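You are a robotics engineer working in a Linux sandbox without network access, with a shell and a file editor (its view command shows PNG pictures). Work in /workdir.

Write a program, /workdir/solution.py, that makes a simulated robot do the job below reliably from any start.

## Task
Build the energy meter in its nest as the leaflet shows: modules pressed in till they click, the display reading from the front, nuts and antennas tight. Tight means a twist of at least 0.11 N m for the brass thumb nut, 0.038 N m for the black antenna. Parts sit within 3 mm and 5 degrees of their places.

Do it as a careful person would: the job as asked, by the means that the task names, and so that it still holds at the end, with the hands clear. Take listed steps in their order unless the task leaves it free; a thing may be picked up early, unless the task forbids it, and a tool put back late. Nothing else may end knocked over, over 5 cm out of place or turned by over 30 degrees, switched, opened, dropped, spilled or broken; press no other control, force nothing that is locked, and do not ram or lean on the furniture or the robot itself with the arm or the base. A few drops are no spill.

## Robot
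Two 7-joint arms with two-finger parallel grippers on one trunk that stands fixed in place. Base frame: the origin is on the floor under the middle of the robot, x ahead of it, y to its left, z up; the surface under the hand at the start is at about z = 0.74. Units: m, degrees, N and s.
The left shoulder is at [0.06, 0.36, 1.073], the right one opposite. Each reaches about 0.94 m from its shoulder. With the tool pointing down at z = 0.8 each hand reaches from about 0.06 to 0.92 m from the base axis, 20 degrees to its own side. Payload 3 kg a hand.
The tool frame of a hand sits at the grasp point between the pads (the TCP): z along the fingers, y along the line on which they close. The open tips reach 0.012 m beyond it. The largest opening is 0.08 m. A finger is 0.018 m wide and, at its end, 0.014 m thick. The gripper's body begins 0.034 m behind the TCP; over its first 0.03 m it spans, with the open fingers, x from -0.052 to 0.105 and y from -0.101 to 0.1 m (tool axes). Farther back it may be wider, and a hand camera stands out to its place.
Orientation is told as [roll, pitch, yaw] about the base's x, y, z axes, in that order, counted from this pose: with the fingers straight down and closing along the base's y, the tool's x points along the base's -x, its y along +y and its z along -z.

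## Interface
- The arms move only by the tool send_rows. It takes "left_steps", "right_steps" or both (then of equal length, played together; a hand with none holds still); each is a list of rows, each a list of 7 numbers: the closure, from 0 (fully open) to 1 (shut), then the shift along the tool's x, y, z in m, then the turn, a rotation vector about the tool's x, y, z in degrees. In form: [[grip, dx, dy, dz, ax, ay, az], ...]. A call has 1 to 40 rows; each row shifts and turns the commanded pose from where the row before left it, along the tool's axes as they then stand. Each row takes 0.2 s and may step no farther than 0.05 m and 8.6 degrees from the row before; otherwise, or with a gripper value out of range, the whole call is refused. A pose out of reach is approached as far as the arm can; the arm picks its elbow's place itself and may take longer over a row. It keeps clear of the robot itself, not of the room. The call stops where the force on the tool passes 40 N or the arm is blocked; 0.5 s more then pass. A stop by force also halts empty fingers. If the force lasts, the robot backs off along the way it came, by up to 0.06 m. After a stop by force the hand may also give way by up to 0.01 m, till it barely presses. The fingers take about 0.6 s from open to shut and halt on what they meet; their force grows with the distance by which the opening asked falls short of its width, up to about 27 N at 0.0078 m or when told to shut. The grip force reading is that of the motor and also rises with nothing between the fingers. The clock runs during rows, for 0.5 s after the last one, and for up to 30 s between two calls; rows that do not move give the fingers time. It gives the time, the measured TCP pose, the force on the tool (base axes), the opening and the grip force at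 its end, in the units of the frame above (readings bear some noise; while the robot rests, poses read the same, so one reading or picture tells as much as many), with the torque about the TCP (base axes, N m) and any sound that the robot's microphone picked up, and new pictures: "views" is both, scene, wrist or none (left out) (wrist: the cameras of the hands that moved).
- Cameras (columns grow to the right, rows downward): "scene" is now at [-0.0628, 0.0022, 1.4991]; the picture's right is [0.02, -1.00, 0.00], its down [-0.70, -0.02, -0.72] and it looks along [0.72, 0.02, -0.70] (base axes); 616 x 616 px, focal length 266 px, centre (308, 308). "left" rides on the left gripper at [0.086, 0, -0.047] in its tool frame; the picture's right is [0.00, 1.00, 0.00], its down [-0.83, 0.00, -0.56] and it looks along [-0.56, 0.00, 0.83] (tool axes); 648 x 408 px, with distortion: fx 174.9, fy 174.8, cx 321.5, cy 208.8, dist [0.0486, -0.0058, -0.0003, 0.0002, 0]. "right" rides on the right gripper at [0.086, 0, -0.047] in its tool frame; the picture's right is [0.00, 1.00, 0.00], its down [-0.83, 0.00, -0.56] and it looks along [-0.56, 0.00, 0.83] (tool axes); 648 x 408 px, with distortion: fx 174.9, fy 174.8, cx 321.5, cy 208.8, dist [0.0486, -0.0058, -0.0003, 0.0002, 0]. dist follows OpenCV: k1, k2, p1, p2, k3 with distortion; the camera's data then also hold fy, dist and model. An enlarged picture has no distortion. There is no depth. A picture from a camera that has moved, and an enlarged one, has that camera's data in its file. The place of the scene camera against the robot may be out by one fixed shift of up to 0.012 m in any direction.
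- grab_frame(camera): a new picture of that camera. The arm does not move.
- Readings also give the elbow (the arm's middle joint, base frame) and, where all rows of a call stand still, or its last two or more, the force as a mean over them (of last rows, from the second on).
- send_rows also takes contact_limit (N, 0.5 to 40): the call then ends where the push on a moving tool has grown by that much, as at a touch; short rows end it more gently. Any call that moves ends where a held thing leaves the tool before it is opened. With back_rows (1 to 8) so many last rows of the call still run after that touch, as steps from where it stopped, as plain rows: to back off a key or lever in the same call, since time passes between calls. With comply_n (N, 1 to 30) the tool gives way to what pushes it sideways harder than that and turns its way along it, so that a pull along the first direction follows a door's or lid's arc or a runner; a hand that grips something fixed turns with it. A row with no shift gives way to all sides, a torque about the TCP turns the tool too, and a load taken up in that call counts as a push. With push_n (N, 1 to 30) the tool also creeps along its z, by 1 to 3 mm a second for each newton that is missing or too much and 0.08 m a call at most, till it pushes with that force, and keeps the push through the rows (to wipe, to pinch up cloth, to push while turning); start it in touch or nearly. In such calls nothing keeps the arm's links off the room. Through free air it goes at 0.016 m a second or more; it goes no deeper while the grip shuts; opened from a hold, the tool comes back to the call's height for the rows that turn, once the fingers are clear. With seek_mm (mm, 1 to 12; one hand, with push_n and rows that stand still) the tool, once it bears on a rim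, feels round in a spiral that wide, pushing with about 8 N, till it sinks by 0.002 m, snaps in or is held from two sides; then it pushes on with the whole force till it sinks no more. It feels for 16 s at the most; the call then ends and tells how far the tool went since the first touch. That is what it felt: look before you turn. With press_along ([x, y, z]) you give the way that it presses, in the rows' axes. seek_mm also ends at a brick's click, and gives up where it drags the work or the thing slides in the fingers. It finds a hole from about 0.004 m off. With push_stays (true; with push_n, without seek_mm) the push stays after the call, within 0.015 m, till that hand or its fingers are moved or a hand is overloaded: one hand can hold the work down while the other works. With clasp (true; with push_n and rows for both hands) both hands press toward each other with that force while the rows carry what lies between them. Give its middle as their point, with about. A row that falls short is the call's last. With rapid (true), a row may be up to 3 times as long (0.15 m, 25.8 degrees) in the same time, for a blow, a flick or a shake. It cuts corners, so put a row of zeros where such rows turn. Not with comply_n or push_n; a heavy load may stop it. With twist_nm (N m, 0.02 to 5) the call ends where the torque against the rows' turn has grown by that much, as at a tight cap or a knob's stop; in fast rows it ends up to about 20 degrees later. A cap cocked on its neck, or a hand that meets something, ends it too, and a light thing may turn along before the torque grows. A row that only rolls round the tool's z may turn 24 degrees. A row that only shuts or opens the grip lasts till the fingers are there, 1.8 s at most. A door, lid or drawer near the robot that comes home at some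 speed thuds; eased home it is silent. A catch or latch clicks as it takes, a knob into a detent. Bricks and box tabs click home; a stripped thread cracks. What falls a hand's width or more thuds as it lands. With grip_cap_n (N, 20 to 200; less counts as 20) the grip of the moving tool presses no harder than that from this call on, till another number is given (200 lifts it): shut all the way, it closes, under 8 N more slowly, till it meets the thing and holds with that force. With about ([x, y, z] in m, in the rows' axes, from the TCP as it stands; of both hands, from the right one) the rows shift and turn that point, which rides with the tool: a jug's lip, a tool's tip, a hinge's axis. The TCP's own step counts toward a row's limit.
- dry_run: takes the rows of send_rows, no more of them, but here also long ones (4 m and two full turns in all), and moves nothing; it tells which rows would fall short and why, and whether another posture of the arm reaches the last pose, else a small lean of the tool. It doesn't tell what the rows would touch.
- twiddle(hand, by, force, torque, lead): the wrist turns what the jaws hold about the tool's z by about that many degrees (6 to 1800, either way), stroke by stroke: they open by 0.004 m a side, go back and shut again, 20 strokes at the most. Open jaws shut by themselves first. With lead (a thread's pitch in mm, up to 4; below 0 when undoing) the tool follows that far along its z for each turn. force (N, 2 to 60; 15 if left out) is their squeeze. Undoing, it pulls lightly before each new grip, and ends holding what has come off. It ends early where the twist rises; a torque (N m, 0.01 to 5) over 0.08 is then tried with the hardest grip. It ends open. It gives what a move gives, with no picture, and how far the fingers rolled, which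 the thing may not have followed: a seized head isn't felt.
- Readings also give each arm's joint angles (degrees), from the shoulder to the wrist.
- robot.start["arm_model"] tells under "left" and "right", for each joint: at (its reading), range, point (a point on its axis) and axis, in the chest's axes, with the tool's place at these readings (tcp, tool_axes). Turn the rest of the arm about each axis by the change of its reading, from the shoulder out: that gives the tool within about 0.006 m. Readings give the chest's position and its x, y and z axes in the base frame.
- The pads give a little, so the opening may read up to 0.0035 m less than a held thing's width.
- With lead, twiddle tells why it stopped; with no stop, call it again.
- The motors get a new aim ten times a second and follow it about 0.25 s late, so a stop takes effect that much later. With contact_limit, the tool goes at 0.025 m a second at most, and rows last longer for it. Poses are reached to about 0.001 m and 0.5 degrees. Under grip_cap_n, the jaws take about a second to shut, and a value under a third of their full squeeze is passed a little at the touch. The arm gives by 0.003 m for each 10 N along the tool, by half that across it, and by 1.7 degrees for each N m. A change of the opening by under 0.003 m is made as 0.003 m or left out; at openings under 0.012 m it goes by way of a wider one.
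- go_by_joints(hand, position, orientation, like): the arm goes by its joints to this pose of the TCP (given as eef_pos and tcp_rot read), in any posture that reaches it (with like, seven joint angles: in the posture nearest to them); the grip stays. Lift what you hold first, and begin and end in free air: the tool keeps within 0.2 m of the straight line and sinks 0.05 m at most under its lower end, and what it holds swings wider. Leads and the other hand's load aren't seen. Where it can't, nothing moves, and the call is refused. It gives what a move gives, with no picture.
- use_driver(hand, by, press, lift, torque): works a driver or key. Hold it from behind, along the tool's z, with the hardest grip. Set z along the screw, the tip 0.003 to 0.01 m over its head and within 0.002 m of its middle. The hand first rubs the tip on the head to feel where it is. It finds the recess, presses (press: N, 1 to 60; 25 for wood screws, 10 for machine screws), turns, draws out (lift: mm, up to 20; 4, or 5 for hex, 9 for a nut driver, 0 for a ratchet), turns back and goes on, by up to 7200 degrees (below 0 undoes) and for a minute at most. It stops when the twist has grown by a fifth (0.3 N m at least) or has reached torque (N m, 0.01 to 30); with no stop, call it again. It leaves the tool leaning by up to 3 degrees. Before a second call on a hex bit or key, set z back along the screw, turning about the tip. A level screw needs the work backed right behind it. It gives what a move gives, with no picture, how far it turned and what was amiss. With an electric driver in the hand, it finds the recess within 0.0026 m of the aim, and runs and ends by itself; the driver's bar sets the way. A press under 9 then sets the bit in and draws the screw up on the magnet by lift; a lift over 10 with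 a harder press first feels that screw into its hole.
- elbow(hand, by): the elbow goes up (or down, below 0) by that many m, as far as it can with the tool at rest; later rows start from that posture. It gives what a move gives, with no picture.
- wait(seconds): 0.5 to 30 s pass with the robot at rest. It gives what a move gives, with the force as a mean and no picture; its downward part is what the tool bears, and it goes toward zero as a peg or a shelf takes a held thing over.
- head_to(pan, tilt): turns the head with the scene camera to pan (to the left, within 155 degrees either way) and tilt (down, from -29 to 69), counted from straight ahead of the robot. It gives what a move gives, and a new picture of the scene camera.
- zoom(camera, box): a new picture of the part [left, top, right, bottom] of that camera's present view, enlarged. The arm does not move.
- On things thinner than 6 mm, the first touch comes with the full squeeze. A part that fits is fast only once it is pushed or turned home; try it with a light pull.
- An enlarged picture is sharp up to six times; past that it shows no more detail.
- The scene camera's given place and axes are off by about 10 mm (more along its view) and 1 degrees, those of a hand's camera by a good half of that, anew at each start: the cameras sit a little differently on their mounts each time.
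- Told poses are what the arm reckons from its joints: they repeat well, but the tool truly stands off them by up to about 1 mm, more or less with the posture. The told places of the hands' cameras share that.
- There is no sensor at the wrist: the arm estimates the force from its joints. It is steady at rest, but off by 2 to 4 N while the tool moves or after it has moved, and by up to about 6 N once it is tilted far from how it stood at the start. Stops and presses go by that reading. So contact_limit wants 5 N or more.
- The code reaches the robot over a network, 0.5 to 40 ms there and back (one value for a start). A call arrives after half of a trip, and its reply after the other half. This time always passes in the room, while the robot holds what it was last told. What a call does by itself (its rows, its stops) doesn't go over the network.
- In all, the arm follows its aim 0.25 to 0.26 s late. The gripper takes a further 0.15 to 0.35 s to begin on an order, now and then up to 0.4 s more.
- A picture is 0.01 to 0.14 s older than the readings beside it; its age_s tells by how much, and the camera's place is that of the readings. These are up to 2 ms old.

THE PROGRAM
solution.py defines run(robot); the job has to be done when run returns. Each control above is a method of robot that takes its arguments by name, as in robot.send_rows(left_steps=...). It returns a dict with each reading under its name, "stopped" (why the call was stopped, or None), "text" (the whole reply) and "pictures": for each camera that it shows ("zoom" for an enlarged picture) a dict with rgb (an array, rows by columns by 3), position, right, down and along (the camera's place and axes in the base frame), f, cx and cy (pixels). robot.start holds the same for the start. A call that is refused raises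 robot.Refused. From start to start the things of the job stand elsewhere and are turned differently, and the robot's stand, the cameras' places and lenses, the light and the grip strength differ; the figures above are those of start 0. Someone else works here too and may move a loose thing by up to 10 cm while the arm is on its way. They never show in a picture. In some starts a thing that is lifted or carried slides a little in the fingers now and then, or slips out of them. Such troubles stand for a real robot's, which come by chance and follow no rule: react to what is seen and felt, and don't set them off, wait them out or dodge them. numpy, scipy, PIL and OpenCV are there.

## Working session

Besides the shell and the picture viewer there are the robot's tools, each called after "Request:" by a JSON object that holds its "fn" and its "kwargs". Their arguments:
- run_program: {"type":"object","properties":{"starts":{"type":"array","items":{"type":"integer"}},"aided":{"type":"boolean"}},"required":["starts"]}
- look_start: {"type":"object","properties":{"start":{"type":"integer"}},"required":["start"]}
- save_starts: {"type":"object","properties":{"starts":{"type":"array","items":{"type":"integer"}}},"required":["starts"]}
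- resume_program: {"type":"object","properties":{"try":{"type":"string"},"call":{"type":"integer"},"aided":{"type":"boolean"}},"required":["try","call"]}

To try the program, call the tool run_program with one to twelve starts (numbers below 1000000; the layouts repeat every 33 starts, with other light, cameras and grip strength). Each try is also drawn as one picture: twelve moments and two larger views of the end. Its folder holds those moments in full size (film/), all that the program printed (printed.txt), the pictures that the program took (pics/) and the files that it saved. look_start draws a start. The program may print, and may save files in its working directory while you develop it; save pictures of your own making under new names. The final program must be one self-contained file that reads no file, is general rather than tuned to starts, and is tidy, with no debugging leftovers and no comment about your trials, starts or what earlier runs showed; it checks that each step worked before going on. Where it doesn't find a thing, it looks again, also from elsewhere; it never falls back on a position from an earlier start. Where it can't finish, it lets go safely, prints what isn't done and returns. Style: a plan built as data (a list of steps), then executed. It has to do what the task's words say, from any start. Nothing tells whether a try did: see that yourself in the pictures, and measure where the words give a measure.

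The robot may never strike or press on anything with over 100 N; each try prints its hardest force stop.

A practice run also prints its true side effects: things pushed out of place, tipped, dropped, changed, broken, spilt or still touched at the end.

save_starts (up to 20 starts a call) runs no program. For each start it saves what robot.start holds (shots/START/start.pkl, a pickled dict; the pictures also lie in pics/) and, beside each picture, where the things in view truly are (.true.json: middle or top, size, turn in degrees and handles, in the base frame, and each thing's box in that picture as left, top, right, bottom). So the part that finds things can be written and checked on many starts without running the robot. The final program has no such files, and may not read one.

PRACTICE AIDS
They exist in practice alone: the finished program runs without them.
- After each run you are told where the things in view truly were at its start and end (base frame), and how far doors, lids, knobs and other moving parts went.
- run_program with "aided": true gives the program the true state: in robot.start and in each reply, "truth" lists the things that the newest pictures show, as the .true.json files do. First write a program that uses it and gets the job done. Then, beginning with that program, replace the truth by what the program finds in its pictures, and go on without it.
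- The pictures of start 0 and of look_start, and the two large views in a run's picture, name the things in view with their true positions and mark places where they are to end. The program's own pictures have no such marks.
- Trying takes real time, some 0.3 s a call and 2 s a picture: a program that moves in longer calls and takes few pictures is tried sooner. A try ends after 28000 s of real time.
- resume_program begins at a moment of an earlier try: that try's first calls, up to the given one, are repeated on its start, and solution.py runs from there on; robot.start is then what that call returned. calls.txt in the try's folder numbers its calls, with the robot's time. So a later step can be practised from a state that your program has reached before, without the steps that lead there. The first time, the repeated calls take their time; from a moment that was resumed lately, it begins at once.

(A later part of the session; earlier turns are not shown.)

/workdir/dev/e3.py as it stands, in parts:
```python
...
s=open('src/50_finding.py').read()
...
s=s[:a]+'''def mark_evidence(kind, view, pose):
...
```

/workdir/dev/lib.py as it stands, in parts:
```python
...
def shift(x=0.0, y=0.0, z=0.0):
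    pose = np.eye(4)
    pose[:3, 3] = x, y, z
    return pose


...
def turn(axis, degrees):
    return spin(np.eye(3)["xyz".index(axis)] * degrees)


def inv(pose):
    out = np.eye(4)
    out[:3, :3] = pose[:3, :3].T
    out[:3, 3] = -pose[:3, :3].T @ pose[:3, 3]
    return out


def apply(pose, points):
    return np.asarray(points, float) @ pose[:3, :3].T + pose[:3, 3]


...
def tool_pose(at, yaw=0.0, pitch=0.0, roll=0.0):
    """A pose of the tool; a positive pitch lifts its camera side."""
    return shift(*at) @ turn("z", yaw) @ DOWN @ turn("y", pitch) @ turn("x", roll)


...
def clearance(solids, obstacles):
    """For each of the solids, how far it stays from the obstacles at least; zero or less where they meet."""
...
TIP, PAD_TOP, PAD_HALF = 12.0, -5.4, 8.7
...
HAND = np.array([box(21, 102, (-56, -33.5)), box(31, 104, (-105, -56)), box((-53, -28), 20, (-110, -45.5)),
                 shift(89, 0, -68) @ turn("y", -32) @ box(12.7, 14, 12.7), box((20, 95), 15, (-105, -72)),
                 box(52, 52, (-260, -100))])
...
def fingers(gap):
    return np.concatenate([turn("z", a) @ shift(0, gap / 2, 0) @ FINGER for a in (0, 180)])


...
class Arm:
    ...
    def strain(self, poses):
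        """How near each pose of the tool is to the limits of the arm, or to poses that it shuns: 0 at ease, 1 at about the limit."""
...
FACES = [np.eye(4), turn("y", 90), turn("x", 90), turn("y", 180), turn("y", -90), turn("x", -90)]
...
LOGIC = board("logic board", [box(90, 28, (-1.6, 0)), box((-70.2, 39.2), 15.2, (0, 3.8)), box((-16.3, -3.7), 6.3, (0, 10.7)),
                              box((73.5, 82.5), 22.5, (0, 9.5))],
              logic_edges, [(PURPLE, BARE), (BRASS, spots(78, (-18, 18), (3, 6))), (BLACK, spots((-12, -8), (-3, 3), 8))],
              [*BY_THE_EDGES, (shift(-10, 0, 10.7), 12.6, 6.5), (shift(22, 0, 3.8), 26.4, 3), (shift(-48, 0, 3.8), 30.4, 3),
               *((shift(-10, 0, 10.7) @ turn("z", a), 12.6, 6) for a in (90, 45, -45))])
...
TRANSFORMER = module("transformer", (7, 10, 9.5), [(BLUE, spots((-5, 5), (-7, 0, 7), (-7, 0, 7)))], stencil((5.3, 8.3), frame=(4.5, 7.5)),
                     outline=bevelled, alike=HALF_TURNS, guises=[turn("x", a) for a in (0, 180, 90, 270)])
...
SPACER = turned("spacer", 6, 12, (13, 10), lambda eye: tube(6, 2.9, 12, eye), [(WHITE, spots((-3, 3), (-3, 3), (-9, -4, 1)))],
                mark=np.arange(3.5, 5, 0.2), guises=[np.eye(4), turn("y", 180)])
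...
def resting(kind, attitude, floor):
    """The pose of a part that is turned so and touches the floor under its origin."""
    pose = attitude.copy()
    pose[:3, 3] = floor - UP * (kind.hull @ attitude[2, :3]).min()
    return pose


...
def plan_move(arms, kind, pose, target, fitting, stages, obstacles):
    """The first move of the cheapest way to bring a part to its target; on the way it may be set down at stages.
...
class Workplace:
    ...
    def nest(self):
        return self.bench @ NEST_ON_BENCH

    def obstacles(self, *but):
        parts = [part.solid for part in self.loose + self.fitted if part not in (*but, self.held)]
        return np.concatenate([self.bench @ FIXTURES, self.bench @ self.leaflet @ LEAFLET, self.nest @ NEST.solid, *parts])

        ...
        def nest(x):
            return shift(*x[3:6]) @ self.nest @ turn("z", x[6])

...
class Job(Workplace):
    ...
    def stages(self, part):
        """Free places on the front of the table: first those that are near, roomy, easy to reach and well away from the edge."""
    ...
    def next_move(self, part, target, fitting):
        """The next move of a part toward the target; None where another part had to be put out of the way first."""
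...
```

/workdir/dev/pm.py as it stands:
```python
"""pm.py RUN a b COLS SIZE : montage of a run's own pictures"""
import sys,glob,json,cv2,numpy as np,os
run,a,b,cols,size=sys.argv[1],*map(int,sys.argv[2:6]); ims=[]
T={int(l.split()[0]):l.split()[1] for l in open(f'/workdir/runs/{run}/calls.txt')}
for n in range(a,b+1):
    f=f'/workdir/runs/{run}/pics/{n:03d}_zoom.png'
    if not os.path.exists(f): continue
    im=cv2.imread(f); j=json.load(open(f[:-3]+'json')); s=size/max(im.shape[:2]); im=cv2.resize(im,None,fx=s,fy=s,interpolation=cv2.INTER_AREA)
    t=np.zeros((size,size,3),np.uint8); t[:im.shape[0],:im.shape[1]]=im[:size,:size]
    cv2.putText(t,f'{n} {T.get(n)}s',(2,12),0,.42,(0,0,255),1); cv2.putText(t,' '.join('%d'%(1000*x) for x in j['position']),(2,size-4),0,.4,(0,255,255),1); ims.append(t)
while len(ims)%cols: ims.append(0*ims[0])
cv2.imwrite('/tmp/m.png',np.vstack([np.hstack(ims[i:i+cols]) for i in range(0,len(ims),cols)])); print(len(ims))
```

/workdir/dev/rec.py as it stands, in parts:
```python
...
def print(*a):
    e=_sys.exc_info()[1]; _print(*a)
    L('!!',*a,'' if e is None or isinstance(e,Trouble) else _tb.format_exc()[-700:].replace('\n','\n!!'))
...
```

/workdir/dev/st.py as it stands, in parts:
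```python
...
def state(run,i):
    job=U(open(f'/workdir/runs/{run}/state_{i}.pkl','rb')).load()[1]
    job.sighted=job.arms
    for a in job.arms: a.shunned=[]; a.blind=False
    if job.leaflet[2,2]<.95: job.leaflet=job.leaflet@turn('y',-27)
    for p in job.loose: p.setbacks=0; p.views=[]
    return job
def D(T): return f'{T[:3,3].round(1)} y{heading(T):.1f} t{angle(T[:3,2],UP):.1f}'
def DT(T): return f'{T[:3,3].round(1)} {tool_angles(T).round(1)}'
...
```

View /tmp/m.png

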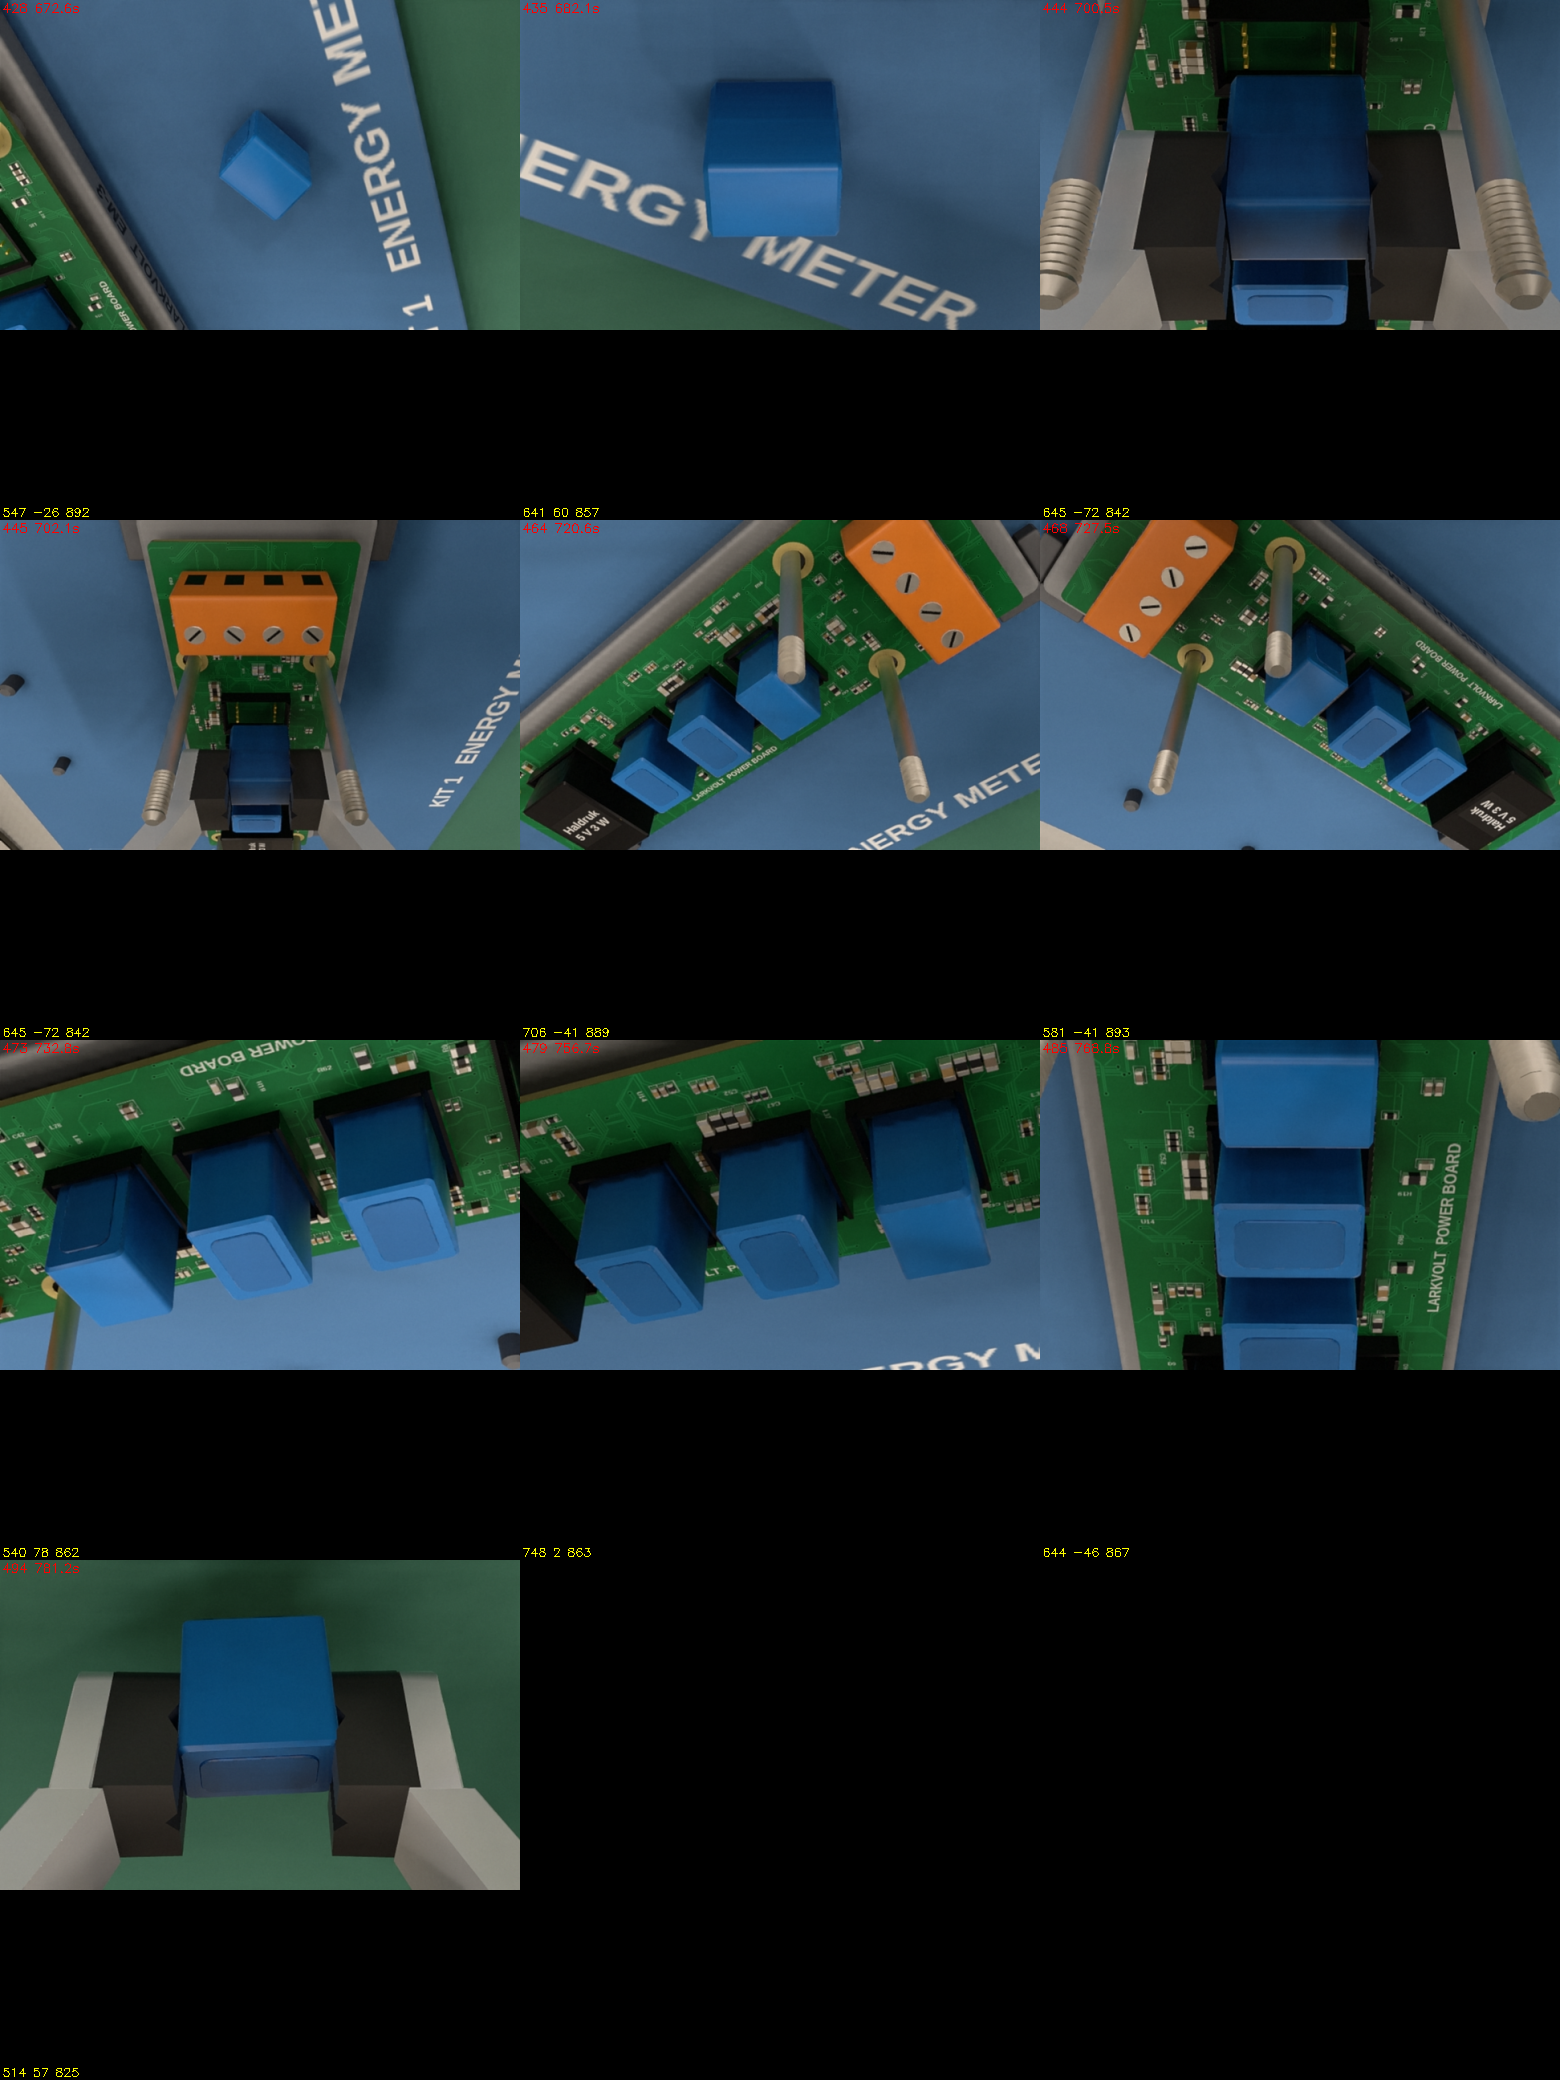

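```bash
cd /workdir/dev; ls ../runs/031_start3324/pics | grep png | sed 's/_zoom.png//' | tr '\n' ' ' | cut -c1-900; python3 pm.py 031_start3324 300 620 9 170; cat > e2.py <<'E'
from st import *
for run,i in (('025_start24',7),('025_start25',12)):
    job=state(run,i); print(run,D(job.bench),D(job.leaflet))
    for p in job.loose: print('  ',p.kind.name,D(p.pose))
E
./p e2.py
```

```text
000_left.png 000_right.png 000_scene.png 007 011 017 021 023 024 029 034 038 043 052 056 061 066 067 068 069 070 071 077 085 096 1004 1013 1018 1022 1027 1033 1040 104 1050 1059 1064 1068 1073 1077 1084 1091 1105 1119 1123 1128 1133 1138 113 1144 1151 1162 1171 1175 1180 1184 1189 1195 1202 1216 126 134 144 156 157 161 166 173 180 187 199 206 214 224 225 236 241 246 250 255 262 271 279 285 293 303 311 320 330 331 341 347 352 357 360 365 371 379 384 388 393 397 401 407 426 431 439 448 456 463 472 480 489 499 500 511 518 525 535 542 551 558 570 580 584 590 593 600 605 611 618 628 638 642 647 653 659 666 679 690 695 700 704 710 716 723 737 747 752 757 763 767 773 780 789 798 803 807 810 814 818 822 828 835 845 854 858 862 865 869 873 878 885 893 903 912 916 921 926 931 938 945 955 964 969 973 979 986 993 
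54
025_start24 [694.6  39.9 740.1] y0.0 t0.0 [153.2  21.4  -0. ] y1.9 t0.0
   logic board [706.7 275.7 746.9] y-89.4 t3.0
   cover [514.6 -45.  748.5] y-101.4 t3.0
   transformer [ 882.1 -301.1  747.1] y175.0 t90.0
   thumb nut [ 607.1 -167.1  754.6] y0.0 t0.0
   thumb nut [ 606.6 -270.7  754.6] y0.0 t0.0
   thumb nut [ 607.3 -218.9  754.6] y0.0 t0.0
   thumb nut [ 607.  -114.6  754.6] y0.0 t0.0
   antenna [485.2 499.8 777.9] y-150.1 t0.2
   antenna [ 485.2 -420.8  777.9] y29.8 t0.3
   display [ 707.3 -161.8  754.6] y119.4 t0.0
   radio module [ 725.4 -214.8  754.3] y85.5 t0.0
   spacer [ 860.2 -222.9  752.1] y0.0 t0.0
   spacer [832.3 -63.  752.1] y0.0 t0.0
   spacer [ 491.2 -240.6  752.1] y0.0 t0.0
   spacer [ 672.9 -321.6  752.1] y0.0 t0.0
025_start25 [645.  139.7 739.3] y-0.1 t0.0 [175.7  -1.1  -0. ] y-0.1 t0.0
   logic board [469.4 342.5 735.2] y-16.2 t6.6
   cover [499.6 119.  757.3] y81.6 t3.0
   thumb nut [569.6 -60.6 753.8] y0.0 t0.0
   thumb nut [ 561.1 -170.4  753.8] y0.0 t0.0
   thumb nut [561.  -15.2 753.8] y0.0 t0.0
   thumb nut [ 560.3 -119.3  753.8] y0.0 t0.0
   antenna [321.   78.2 777.6] y165.3 t0.2
   antenna [435.5 600.6 777.6] y-44.8 t0.3
   display [695.4 -37.2 753.8] y125.3 t0.0
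```

View /tmp/m.png

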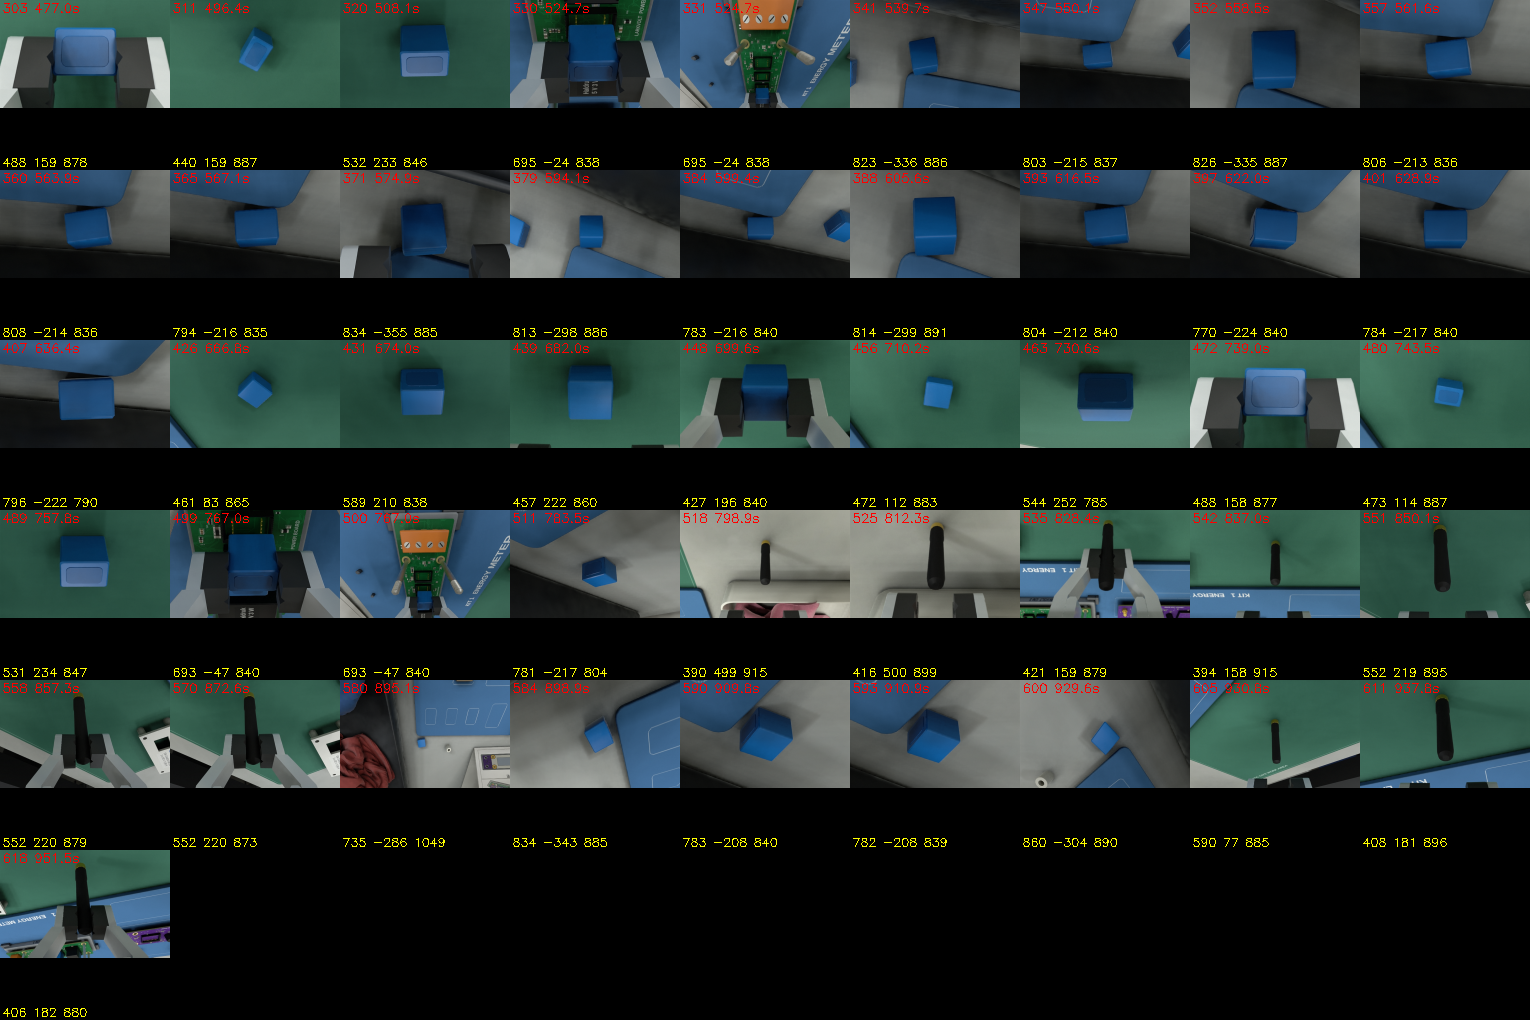

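```bash
cd /workdir/dev; cat > e2.py <<'E'
from st import *
import lib
class Did(Exception): pass
def did(w):
    def f(*a): raise Did(w)
    return f
job=state('025_start24',7); job.put_aside=did('aside'); job.rake=did('rake'); job.attempt=2
for p in job.loose:
    if p.kind is SPACER and p.pose[0,3]>850: p.pose=shift(865,-223,752)
part=[p for p in job.loose if p.kind is TRANSFORMER][0]
for dx,dy,yaw in ((0,0,-19),(0,0,-29),(0,0,-40),(0,0,-50),(2,0,-19),(-2,0,-19),(0,2,-19),(0,-2,-19),(0,-4,-19),(0,0,71),(0,0,0),(0,0,20)):
    part.pose=resting(TRANSFORMER,turn('z',yaw)@FACES[1],np.array([843+dx,-295+dy,740.1]))
    try: m=job.next_move(part,job.nest@shift(26,0,15.9),True); print(dx,dy,yaw,m.arm.name,DT(part.pose@m.grasp),m.cost,m.rough,m.arm.strain((part.pose@m.grasp)[None]))
    except (Did,Trouble) as e: print(dx,dy,yaw,e)
print([ (p.kind.name,apply(inv(job.bench),p.pose[:3,3]).round()) for p in job.loose if p.kind in (SPACER,TRANSFORMER)])
for a in job.arms: print(a.shoulder)
job=state('025_start25',12)
part=[p for p in job.loose if p.kind is LOGIC][0]
for pose in (shift(460,336,747)@turn('z',-15),shift(441,321,746)@turn('z',180)):
    part.pose=pose
    for k in range(4):
        m=job.next_move(part,job.nest@shift(0,0,32),True); print(m.arm.name,DT(part.pose@m.grasp),'>',D(m.goal),m.cost,m.last,[apply(inv(job.bench),s)[:2].round() for s in job.stages(part)])
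        if m.last: break
        part.pose=m.goal
E
./p e2.py; ls ../runs/031_start3325/pics | grep png | wc -l; W=170 ./lq 025_start25 0 9999 | grep -A28 "STEP 12"
```

```text
0 0 -19 rake
0 0 -29 rake
0 0 -40 rake
0 0 -50 rake
2 0 -19 rake
-2 0 -19 rake
0 2 -19 rake
0 -2 -19 rake
0 -4 -19 rake
0 0 71 rake
0 0 0 rake
0 0 20 rake
[('transformer', array([ 148., -335.,    7.])), ('spacer', array([ 170., -263.,   12.])), ('spacer', array([ 138., -103.,   12.])), ('spacer', array([-203., -281.,   12.])), ('spacer', array([ -22., -362.,   12.]))]
[  59.9  360.  1072.8]
[  59.9 -360.  1072.8]
left [452.8 337.9 762.9] [-15.  12.   0.] > [379.6 -99.9 740.9] y-120.0 t0.0 4.228793096549056 False [array([-205.,  240.]), array([-265., -240.]), array([-205., -240.]), array([-205.,  180.]), array([-265.,  240.]), array([-265.,  180.])]
left [384.6 -91.2 757.1] [-120.    0.    0.] > [645.  139.7 788.3] y-90.1 t0.0 1.936323286850294 True [array([-265., -240.]), array([-205., -240.]), array([-205.,  240.]), array([-205.,  180.]), array([-265.,  240.]), array([-265.,  180.])]
left [453.5 321.  761.9] [180. -12.   0.] > [379.6 -99.9 740.9] y180.0 t0.0 4.213158800093895 False [array([-265., -240.]), array([-205.,  240.]), array([-205., -240.]), array([-205.,  180.]), array([-265.,  240.]), array([-265.,  180.])]
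left [389.6 -99.9 757.1] [180.   0.   0.] > [645.  139.7 788.3] y-90.1 t0.0 1.9111510141033308 True [array([-265., -240.]), array([-205., -240.]), array([-205.,  240.]), array([-205.,  180.]), array([-265.,  240.]), array([-265.,  180.])]
498
816 STEP 12 lay logic board
821 locate_b logic board 0.57 [458.9 336.3 746.3] y-15.1 t2.8 
821 locate logic board 0.57 [458.9 336.3 746.3] y-15.1 t2.8 
821 plan 0s left [450.9 338.2 761.8] [-15 9.3 -0.8] > [383.3 -93.4 756.8] [-120 12 0] w 12.6 last False cost 4.3
828 refine logic board 0.55 [458.6 336.5 746.2] y-15.2 t2.8 
837 hold logic board 0.88 [380 -99.5 762.4] y-119.9 t0.4 
838  cl6 [383.9 -92.7 756.1] gap 11.6 
844 locate_b logic board 0.54 [380.1 -99.9 740.8] y-119.9 t0.2 
844 locate logic board 0.54 [380.1 -99.9 740.8] y-119.9 t0.2 
844 plan 0s left [385.1 -91.3 757.1] [-119.9 0.1 -0 ] > [645 149.7 804.5] [-90.1 0 0 ] w 12.6 last True cost 1.9
850 refine logic board 0.62 [380 -99.8 741 ] y-119.9 t0.2 
859 hold logic board 0.86 [535.1 139.8 834.6] y-90.6 t0.1 
864 hold logic board 0.86 [645.1 139.4 821 ] y-90.2 t0.3 
866 home [644.3 150.2 804.8] [-89.7 -0.2 -0 ]
868  cl10 [644.3 149.4 826.4] gap 11.6 
870 hold logic board 0.88 [644.5 139.8 809.8] y-90.2 t0.3 
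871  cl10 [644.7 149.7 805 ] gap 11.6 
876 check_pl logic board 0.51 [644.7 139.5 788.5] y-90.1 t0.2 
876 STEP 13 press display
880 locate display 0.61 [696.7 -36.2 753.7] y126.6 t0 
880 plan 0s left [696.7 -36.2 766.8] [-53.4 0 0 ] > [645.1 187.7 807.8] [89.9 0 0 ] w 26 last True cost 1.6
886 refine display 0.88 [696.5 -36 753.8] y126.6 t0 
896 hold display 0.96 [645.2 187.4 804.5] y-90.1 t0.6 
899 home [644.4 187.3 807.7] [89.9 -0.3 -0 ]
900  cl7 [644.8 187.3 809.4] gap 24.6 
901  {'push_n': 28, 'seek_mm': 3} [643 187.4 808.6] gap 24.6 the left tool went since the first touch: [-0.0017, 0.0004, -0.0008]|heard: snap|r3 it sank and bears again, 
901 pushed [643 187.4 808.6] [0.4 1.3 4.4] True
903 STEP 14 press radio
907 detect radio 5s 0.34 0.34 0.30
```

View /workdir/runs/031_start3325/film.png

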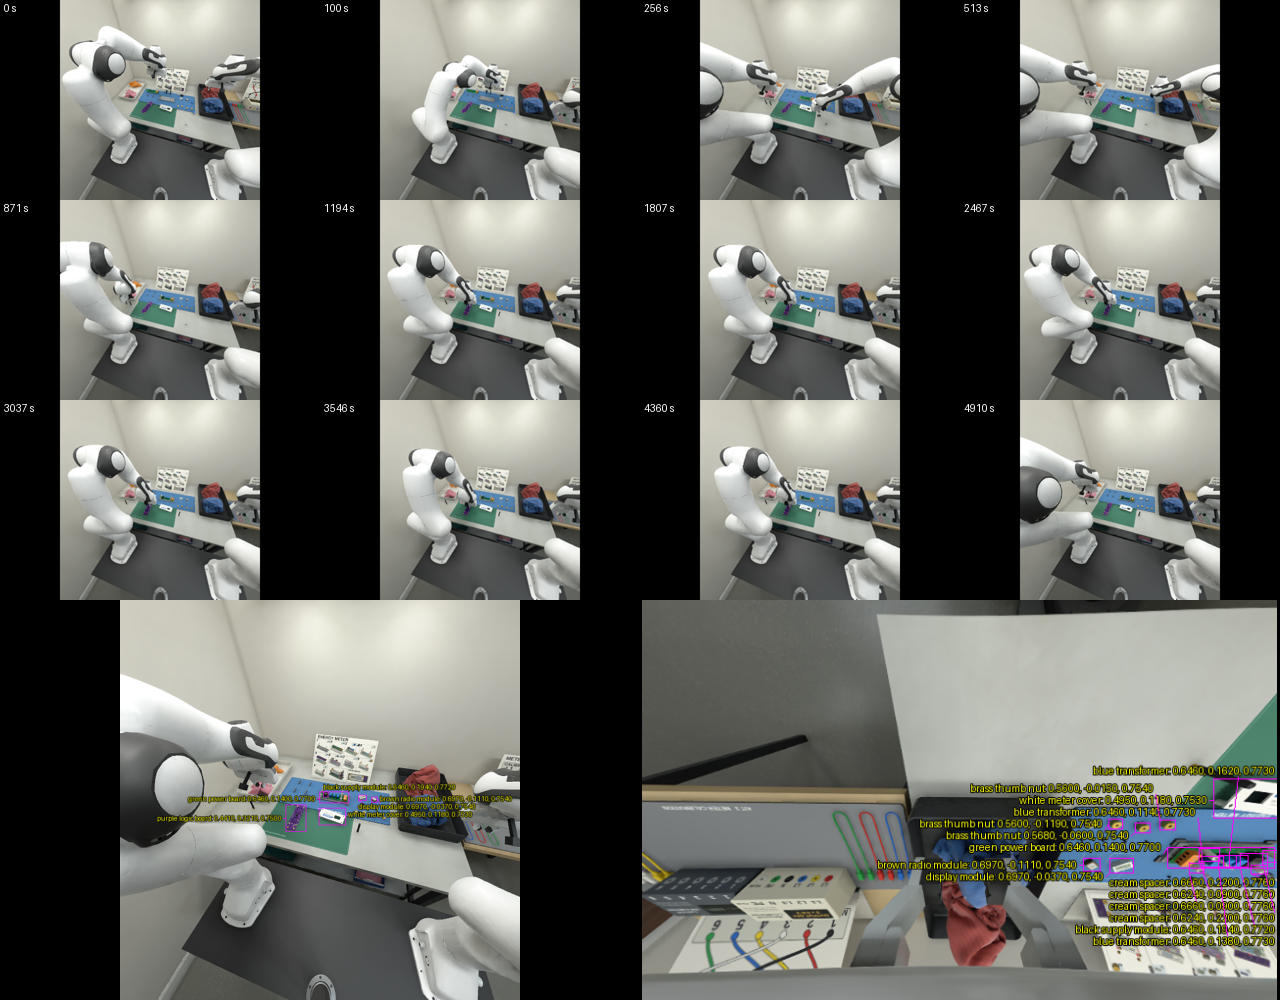

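```bash
cd /workdir/dev; cat > e2.py <<'E'
from st import *
import lib
job=state('025_start24',7)
for p in job.loose:
    if p.kind is SPACER and p.pose[0,3]>850: p.pose=shift(865,-223,752)
part=[p for p in job.loose if p.kind is TRANSFORMER][0]
part.pose=resting(TRANSFORMER,turn('z',-19)@FACES[1],np.array([843,-295,740.1])); ob=job.obstacles(part); arm=job.arms[1]
rows=[]
for bite in (8.5,6.5,5):
  for yaw in range(-180,180,10):
    for lean in range(-40,41,10):
      for roll in (0,8,-8,16,-16,24,-24):
        T=tool_pose((843,-295,754.1-bite),yaw,lean,roll)@shift(0,0,-TIP); rows.append((bite,yaw,lean,roll,T))
T=np.array([r[4] for r in rows]); s=arm.strain(T); f=clearance(T[:,None]@fingers(34),ob)-.9; h=(clearance(T[:,None]@HAND,ob)-2)/2
ok=(s<1.25)&(h>-.8)
print(ok.sum(),(ok&(f>-.8)).sum())
for i in sorted(np.flatnonzero(ok),key=lambda i:-min(f[i],h[i],1)+3*max(s[i]-.9,0))[:25]: print(rows[i][:4],'s %.2f f %.1f h %.1f'%(s[i],f[i],h[i]))
for b in (8.5,6.5):
  print(b)
  for i in sorted([i for i in np.flatnonzero(ok) if rows[i][0]==b],key=lambda i:-min(f[i],h[i],1)+3*max(s[i]-.9,0))[:5]: print(rows[i][:4],'s %.2f f %.1f h %.1f'%(s[i],f[i],h[i]))
job=state('025_start25',12)
part=[p for p in job.loose if p.kind is LOGIC][0]; st=[apply(job.bench,(-205,180,0)),apply(job.bench,(-205,240,0))]
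for pose in (shift(460,336,746.3)@turn('z',-15)@turn('y',-2.8),shift(441,321,745.5)@turn('z',180)@turn('y',2.7),shift(441,321,741)@turn('z',180)):
    m=plan_move(job.arms,LOGIC,pose,job.nest@shift(0,0,32),True,st,job.obstacles(part)); print(m.arm.name,DT(pose@m.grasp),'>',D(m.goal),m.cost,m.last)
    m=plan_move(job.arms,LOGIC,pose,job.nest@shift(0,0,32),True,[],job.obstacles(part)); print('   direct',m.arm.name,DT(pose@m.grasp),m.cost,m.arm.strain((pose@m.grasp)[None]))
E
./p e2.py;  W=170 ./lq 025_start24 0 9999 | grep -A32 "STEP 7" | grep -v "cost inf"
```

```text
199 3
(5, -90, 0, 0) s 0.94 f 0.1 h -0.5
(5, -60, -20, 8) s 1.01 f -0.7 h 2.6
(5, 120, 20, -8) s 1.01 f -0.7 h 2.6
(6.5, -90, 0, 0) s 0.94 f -0.9 h -0.5
(8.5, -90, 0, 0) s 0.95 f -0.9 h -0.5
(5, -80, -10, 0) s 0.89 f -1.4 h 3.5
(5, -70, -10, 0) s 0.73 f -1.4 h -0.6
(5, -90, -10, 0) s 1.05 f -1.4 h 4.9
(5, 130, 30, -8) s 0.44 f -2.2 h -0.0
(5, -60, -30, 8) s 0.85 f -2.2 h 2.2
(5, -50, -30, 8) s 0.44 f -2.2 h -0.0
(5, 120, 30, -8) s 0.85 f -2.2 h 3.5
(5, -100, -10, 0) s 1.21 f -1.4 h 3.5
(6.5, -60, -20, 8) s 1.02 f -2.2 h 2.6
(6.5, 120, 20, -8) s 1.02 f -2.2 h 2.6
(5, 110, 20, 0) s 0.63 f -2.9 h 5.5
(5, -70, -20, 0) s 0.63 f -2.9 h 5.5
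(6.5, -80, -10, 0) s 0.90 f -2.9 h 3.5
(6.5, -70, -10, 0) s 0.74 f -2.9 h -0.6
(5, 100, 20, 0) s 0.93 f -2.9 h 5.2
(5, -80, -20, 0) s 0.93 f -2.9 h 9.4
(6.5, -90, -10, 0) s 1.06 f -2.9 h 4.9
(5, 120, 40, -8) s 0.79 f -3.7 h 0.2
(6.5, 130, 30, -8) s 0.45 f -3.7 h -0.0
(6.5, -60, -30, 8) s 0.86 f -3.7 h 1.4
8.5
(8.5, -90, 0, 0) s 0.95 f -0.9 h -0.5
(8.5, -60, -20, 8) s 1.03 f -4.2 h 2.6
(8.5, 120, 20, -8) s 1.03 f -4.2 h 2.6
(8.5, -70, -10, 0) s 0.75 f -4.9 h -0.6
(8.5, -80, -10, 0) s 0.91 f -4.9 h 3.5
6.5
(6.5, -90, 0, 0) s 0.94 f -0.9 h -0.5
(6.5, -60, -20, 8) s 1.02 f -2.2 h 2.6
(6.5, 120, 20, -8) s 1.02 f -2.2 h 2.6
(6.5, -80, -10, 0) s 0.90 f -2.9 h 3.5
(6.5, -70, -10, 0) s 0.74 f -2.9 h -0.6
left [447.2 339.4 761.6] [-15.  -14.8  -0. ] > [440.4 320.  740.9] y180.0 t0.0 8.805835471975712 False
   direct left [445.2 340.  753.4] [-15.   -2.8  -0. ] inf [1.55]
left [452.7 321.  762. ] [180.   -9.3   0. ] > [440.4 320.  740.9] y180.0 t0.0 8.682799767639668 False
   direct left [455.6 321.  754. ] [180.    2.7   0. ] inf [1.55]
left [489.  321.  753.8] [180.   0.   0.] > [645.  139.7 788.3] y-90.1 t0.0 6.202153348854351 True
   direct left [489.  321.  753.8] [180.   0.   0.] 6.202153348854351 [1.17]
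435 STEP 7 press transformer
442 locate transformer 0.83 [885.8 -300.7 746.5] y-177.9 t90 
442 plan 0s right [884.4 -298.5 759.3] [-76.7 -11.9 -8.2] > [490.3 157.4 759.3] [88.3 -11.9 -8.2] w 27.5 last True cost 7.2
442 rough right [884.4 -298.5 759.3] [-76.7 -11.9 -8.2] cost 7.2
449 locate antenna 0.50 [484.7 499.7 777.8] y0 t0 
454 TRI antenna 2 0.66 [484.7 499.4 777.1] y137.4 t0.2 
454 plan 0s left [489.2 499.4 795.8] [-0.1 12 0 ] > [373.5 157.7 795.8] [-30 12 0] w 11.8 last False cost 2.4
461 refine antenna 0.79 [484.9 499.7 777.6] y-150.1 t0 
470 hold antenna 0.94 [370.5 159.7 797.1] y-179.9 t0.5 
471  cl6 [374.8 157.1 796.2] gap 10.4 r13 touch
477 locate antenna 0.67 [369.6 159.6 777.8] y0 t0 
477 plan 0s right [369.6 159.6 810.1] [-179.9 -0 0 ] > [665.8 -300.7 882.1] [-0 0 0] w 11.8 last True cost 1.4
487 refine antenna 0.77 [370.7 159.6 777.7] y-179.9 t0 
494 hold antenna 0.78 [370.3 159.7 802.5] y179.8 t0.2 
494 STROKE right [877.7 -281.5 800.7] [90 30 30] [885.77 -300.72 740.11] [-36.77 13.38 -0 ]
498  cl8 [879 -280 799.4] gap 10.4 
499  cl8 [842.4 -266.9 799 ] gap 10 
505 hold antenna 0.86 [371.5 159.6 797.8] y-179.9 t0.2 
506  cl6 [373.2 160.6 811.1] gap 10.4 
508 !! press transformer: no hand gets at the transformer where it was 
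514 detect transformer 0s 0.49
518 locate transformer 0.60 [857.4 -299.8 747.1] y-10.7 t90 
523 refine transformer 0.72 [856.5 -298.2 746.2] y-40.5 t90 
526 refine transformer 0.74 [856.5 -298.2 746.1] y-25.2 t90 
530 refine transformer 0.60 [857.3 -299.8 747.3] y-145.9 t90 
535 refine transformer 0.77 [856.4 -297.8 746.4] y-18.5 t90 
535 plan 5s right [857.8 -303.8 759.5] [103 24 -0] > [364.3 -77 759.5] [-30 24 -0] w 19 last False cost 12.8
541 refine transformer 0.65 [857 -299.7 747.6] y24.2 t90 
551 hold transformer 0.96 [369.3 -79.8 765.9] y165.3 t90.1 
552  cl6 [365.1 -76.9 763 ] gap 18.1 r13 touch
561 locate transformer 0.36 [369.8 -80.8 747.2] y-170.7 t90 
```

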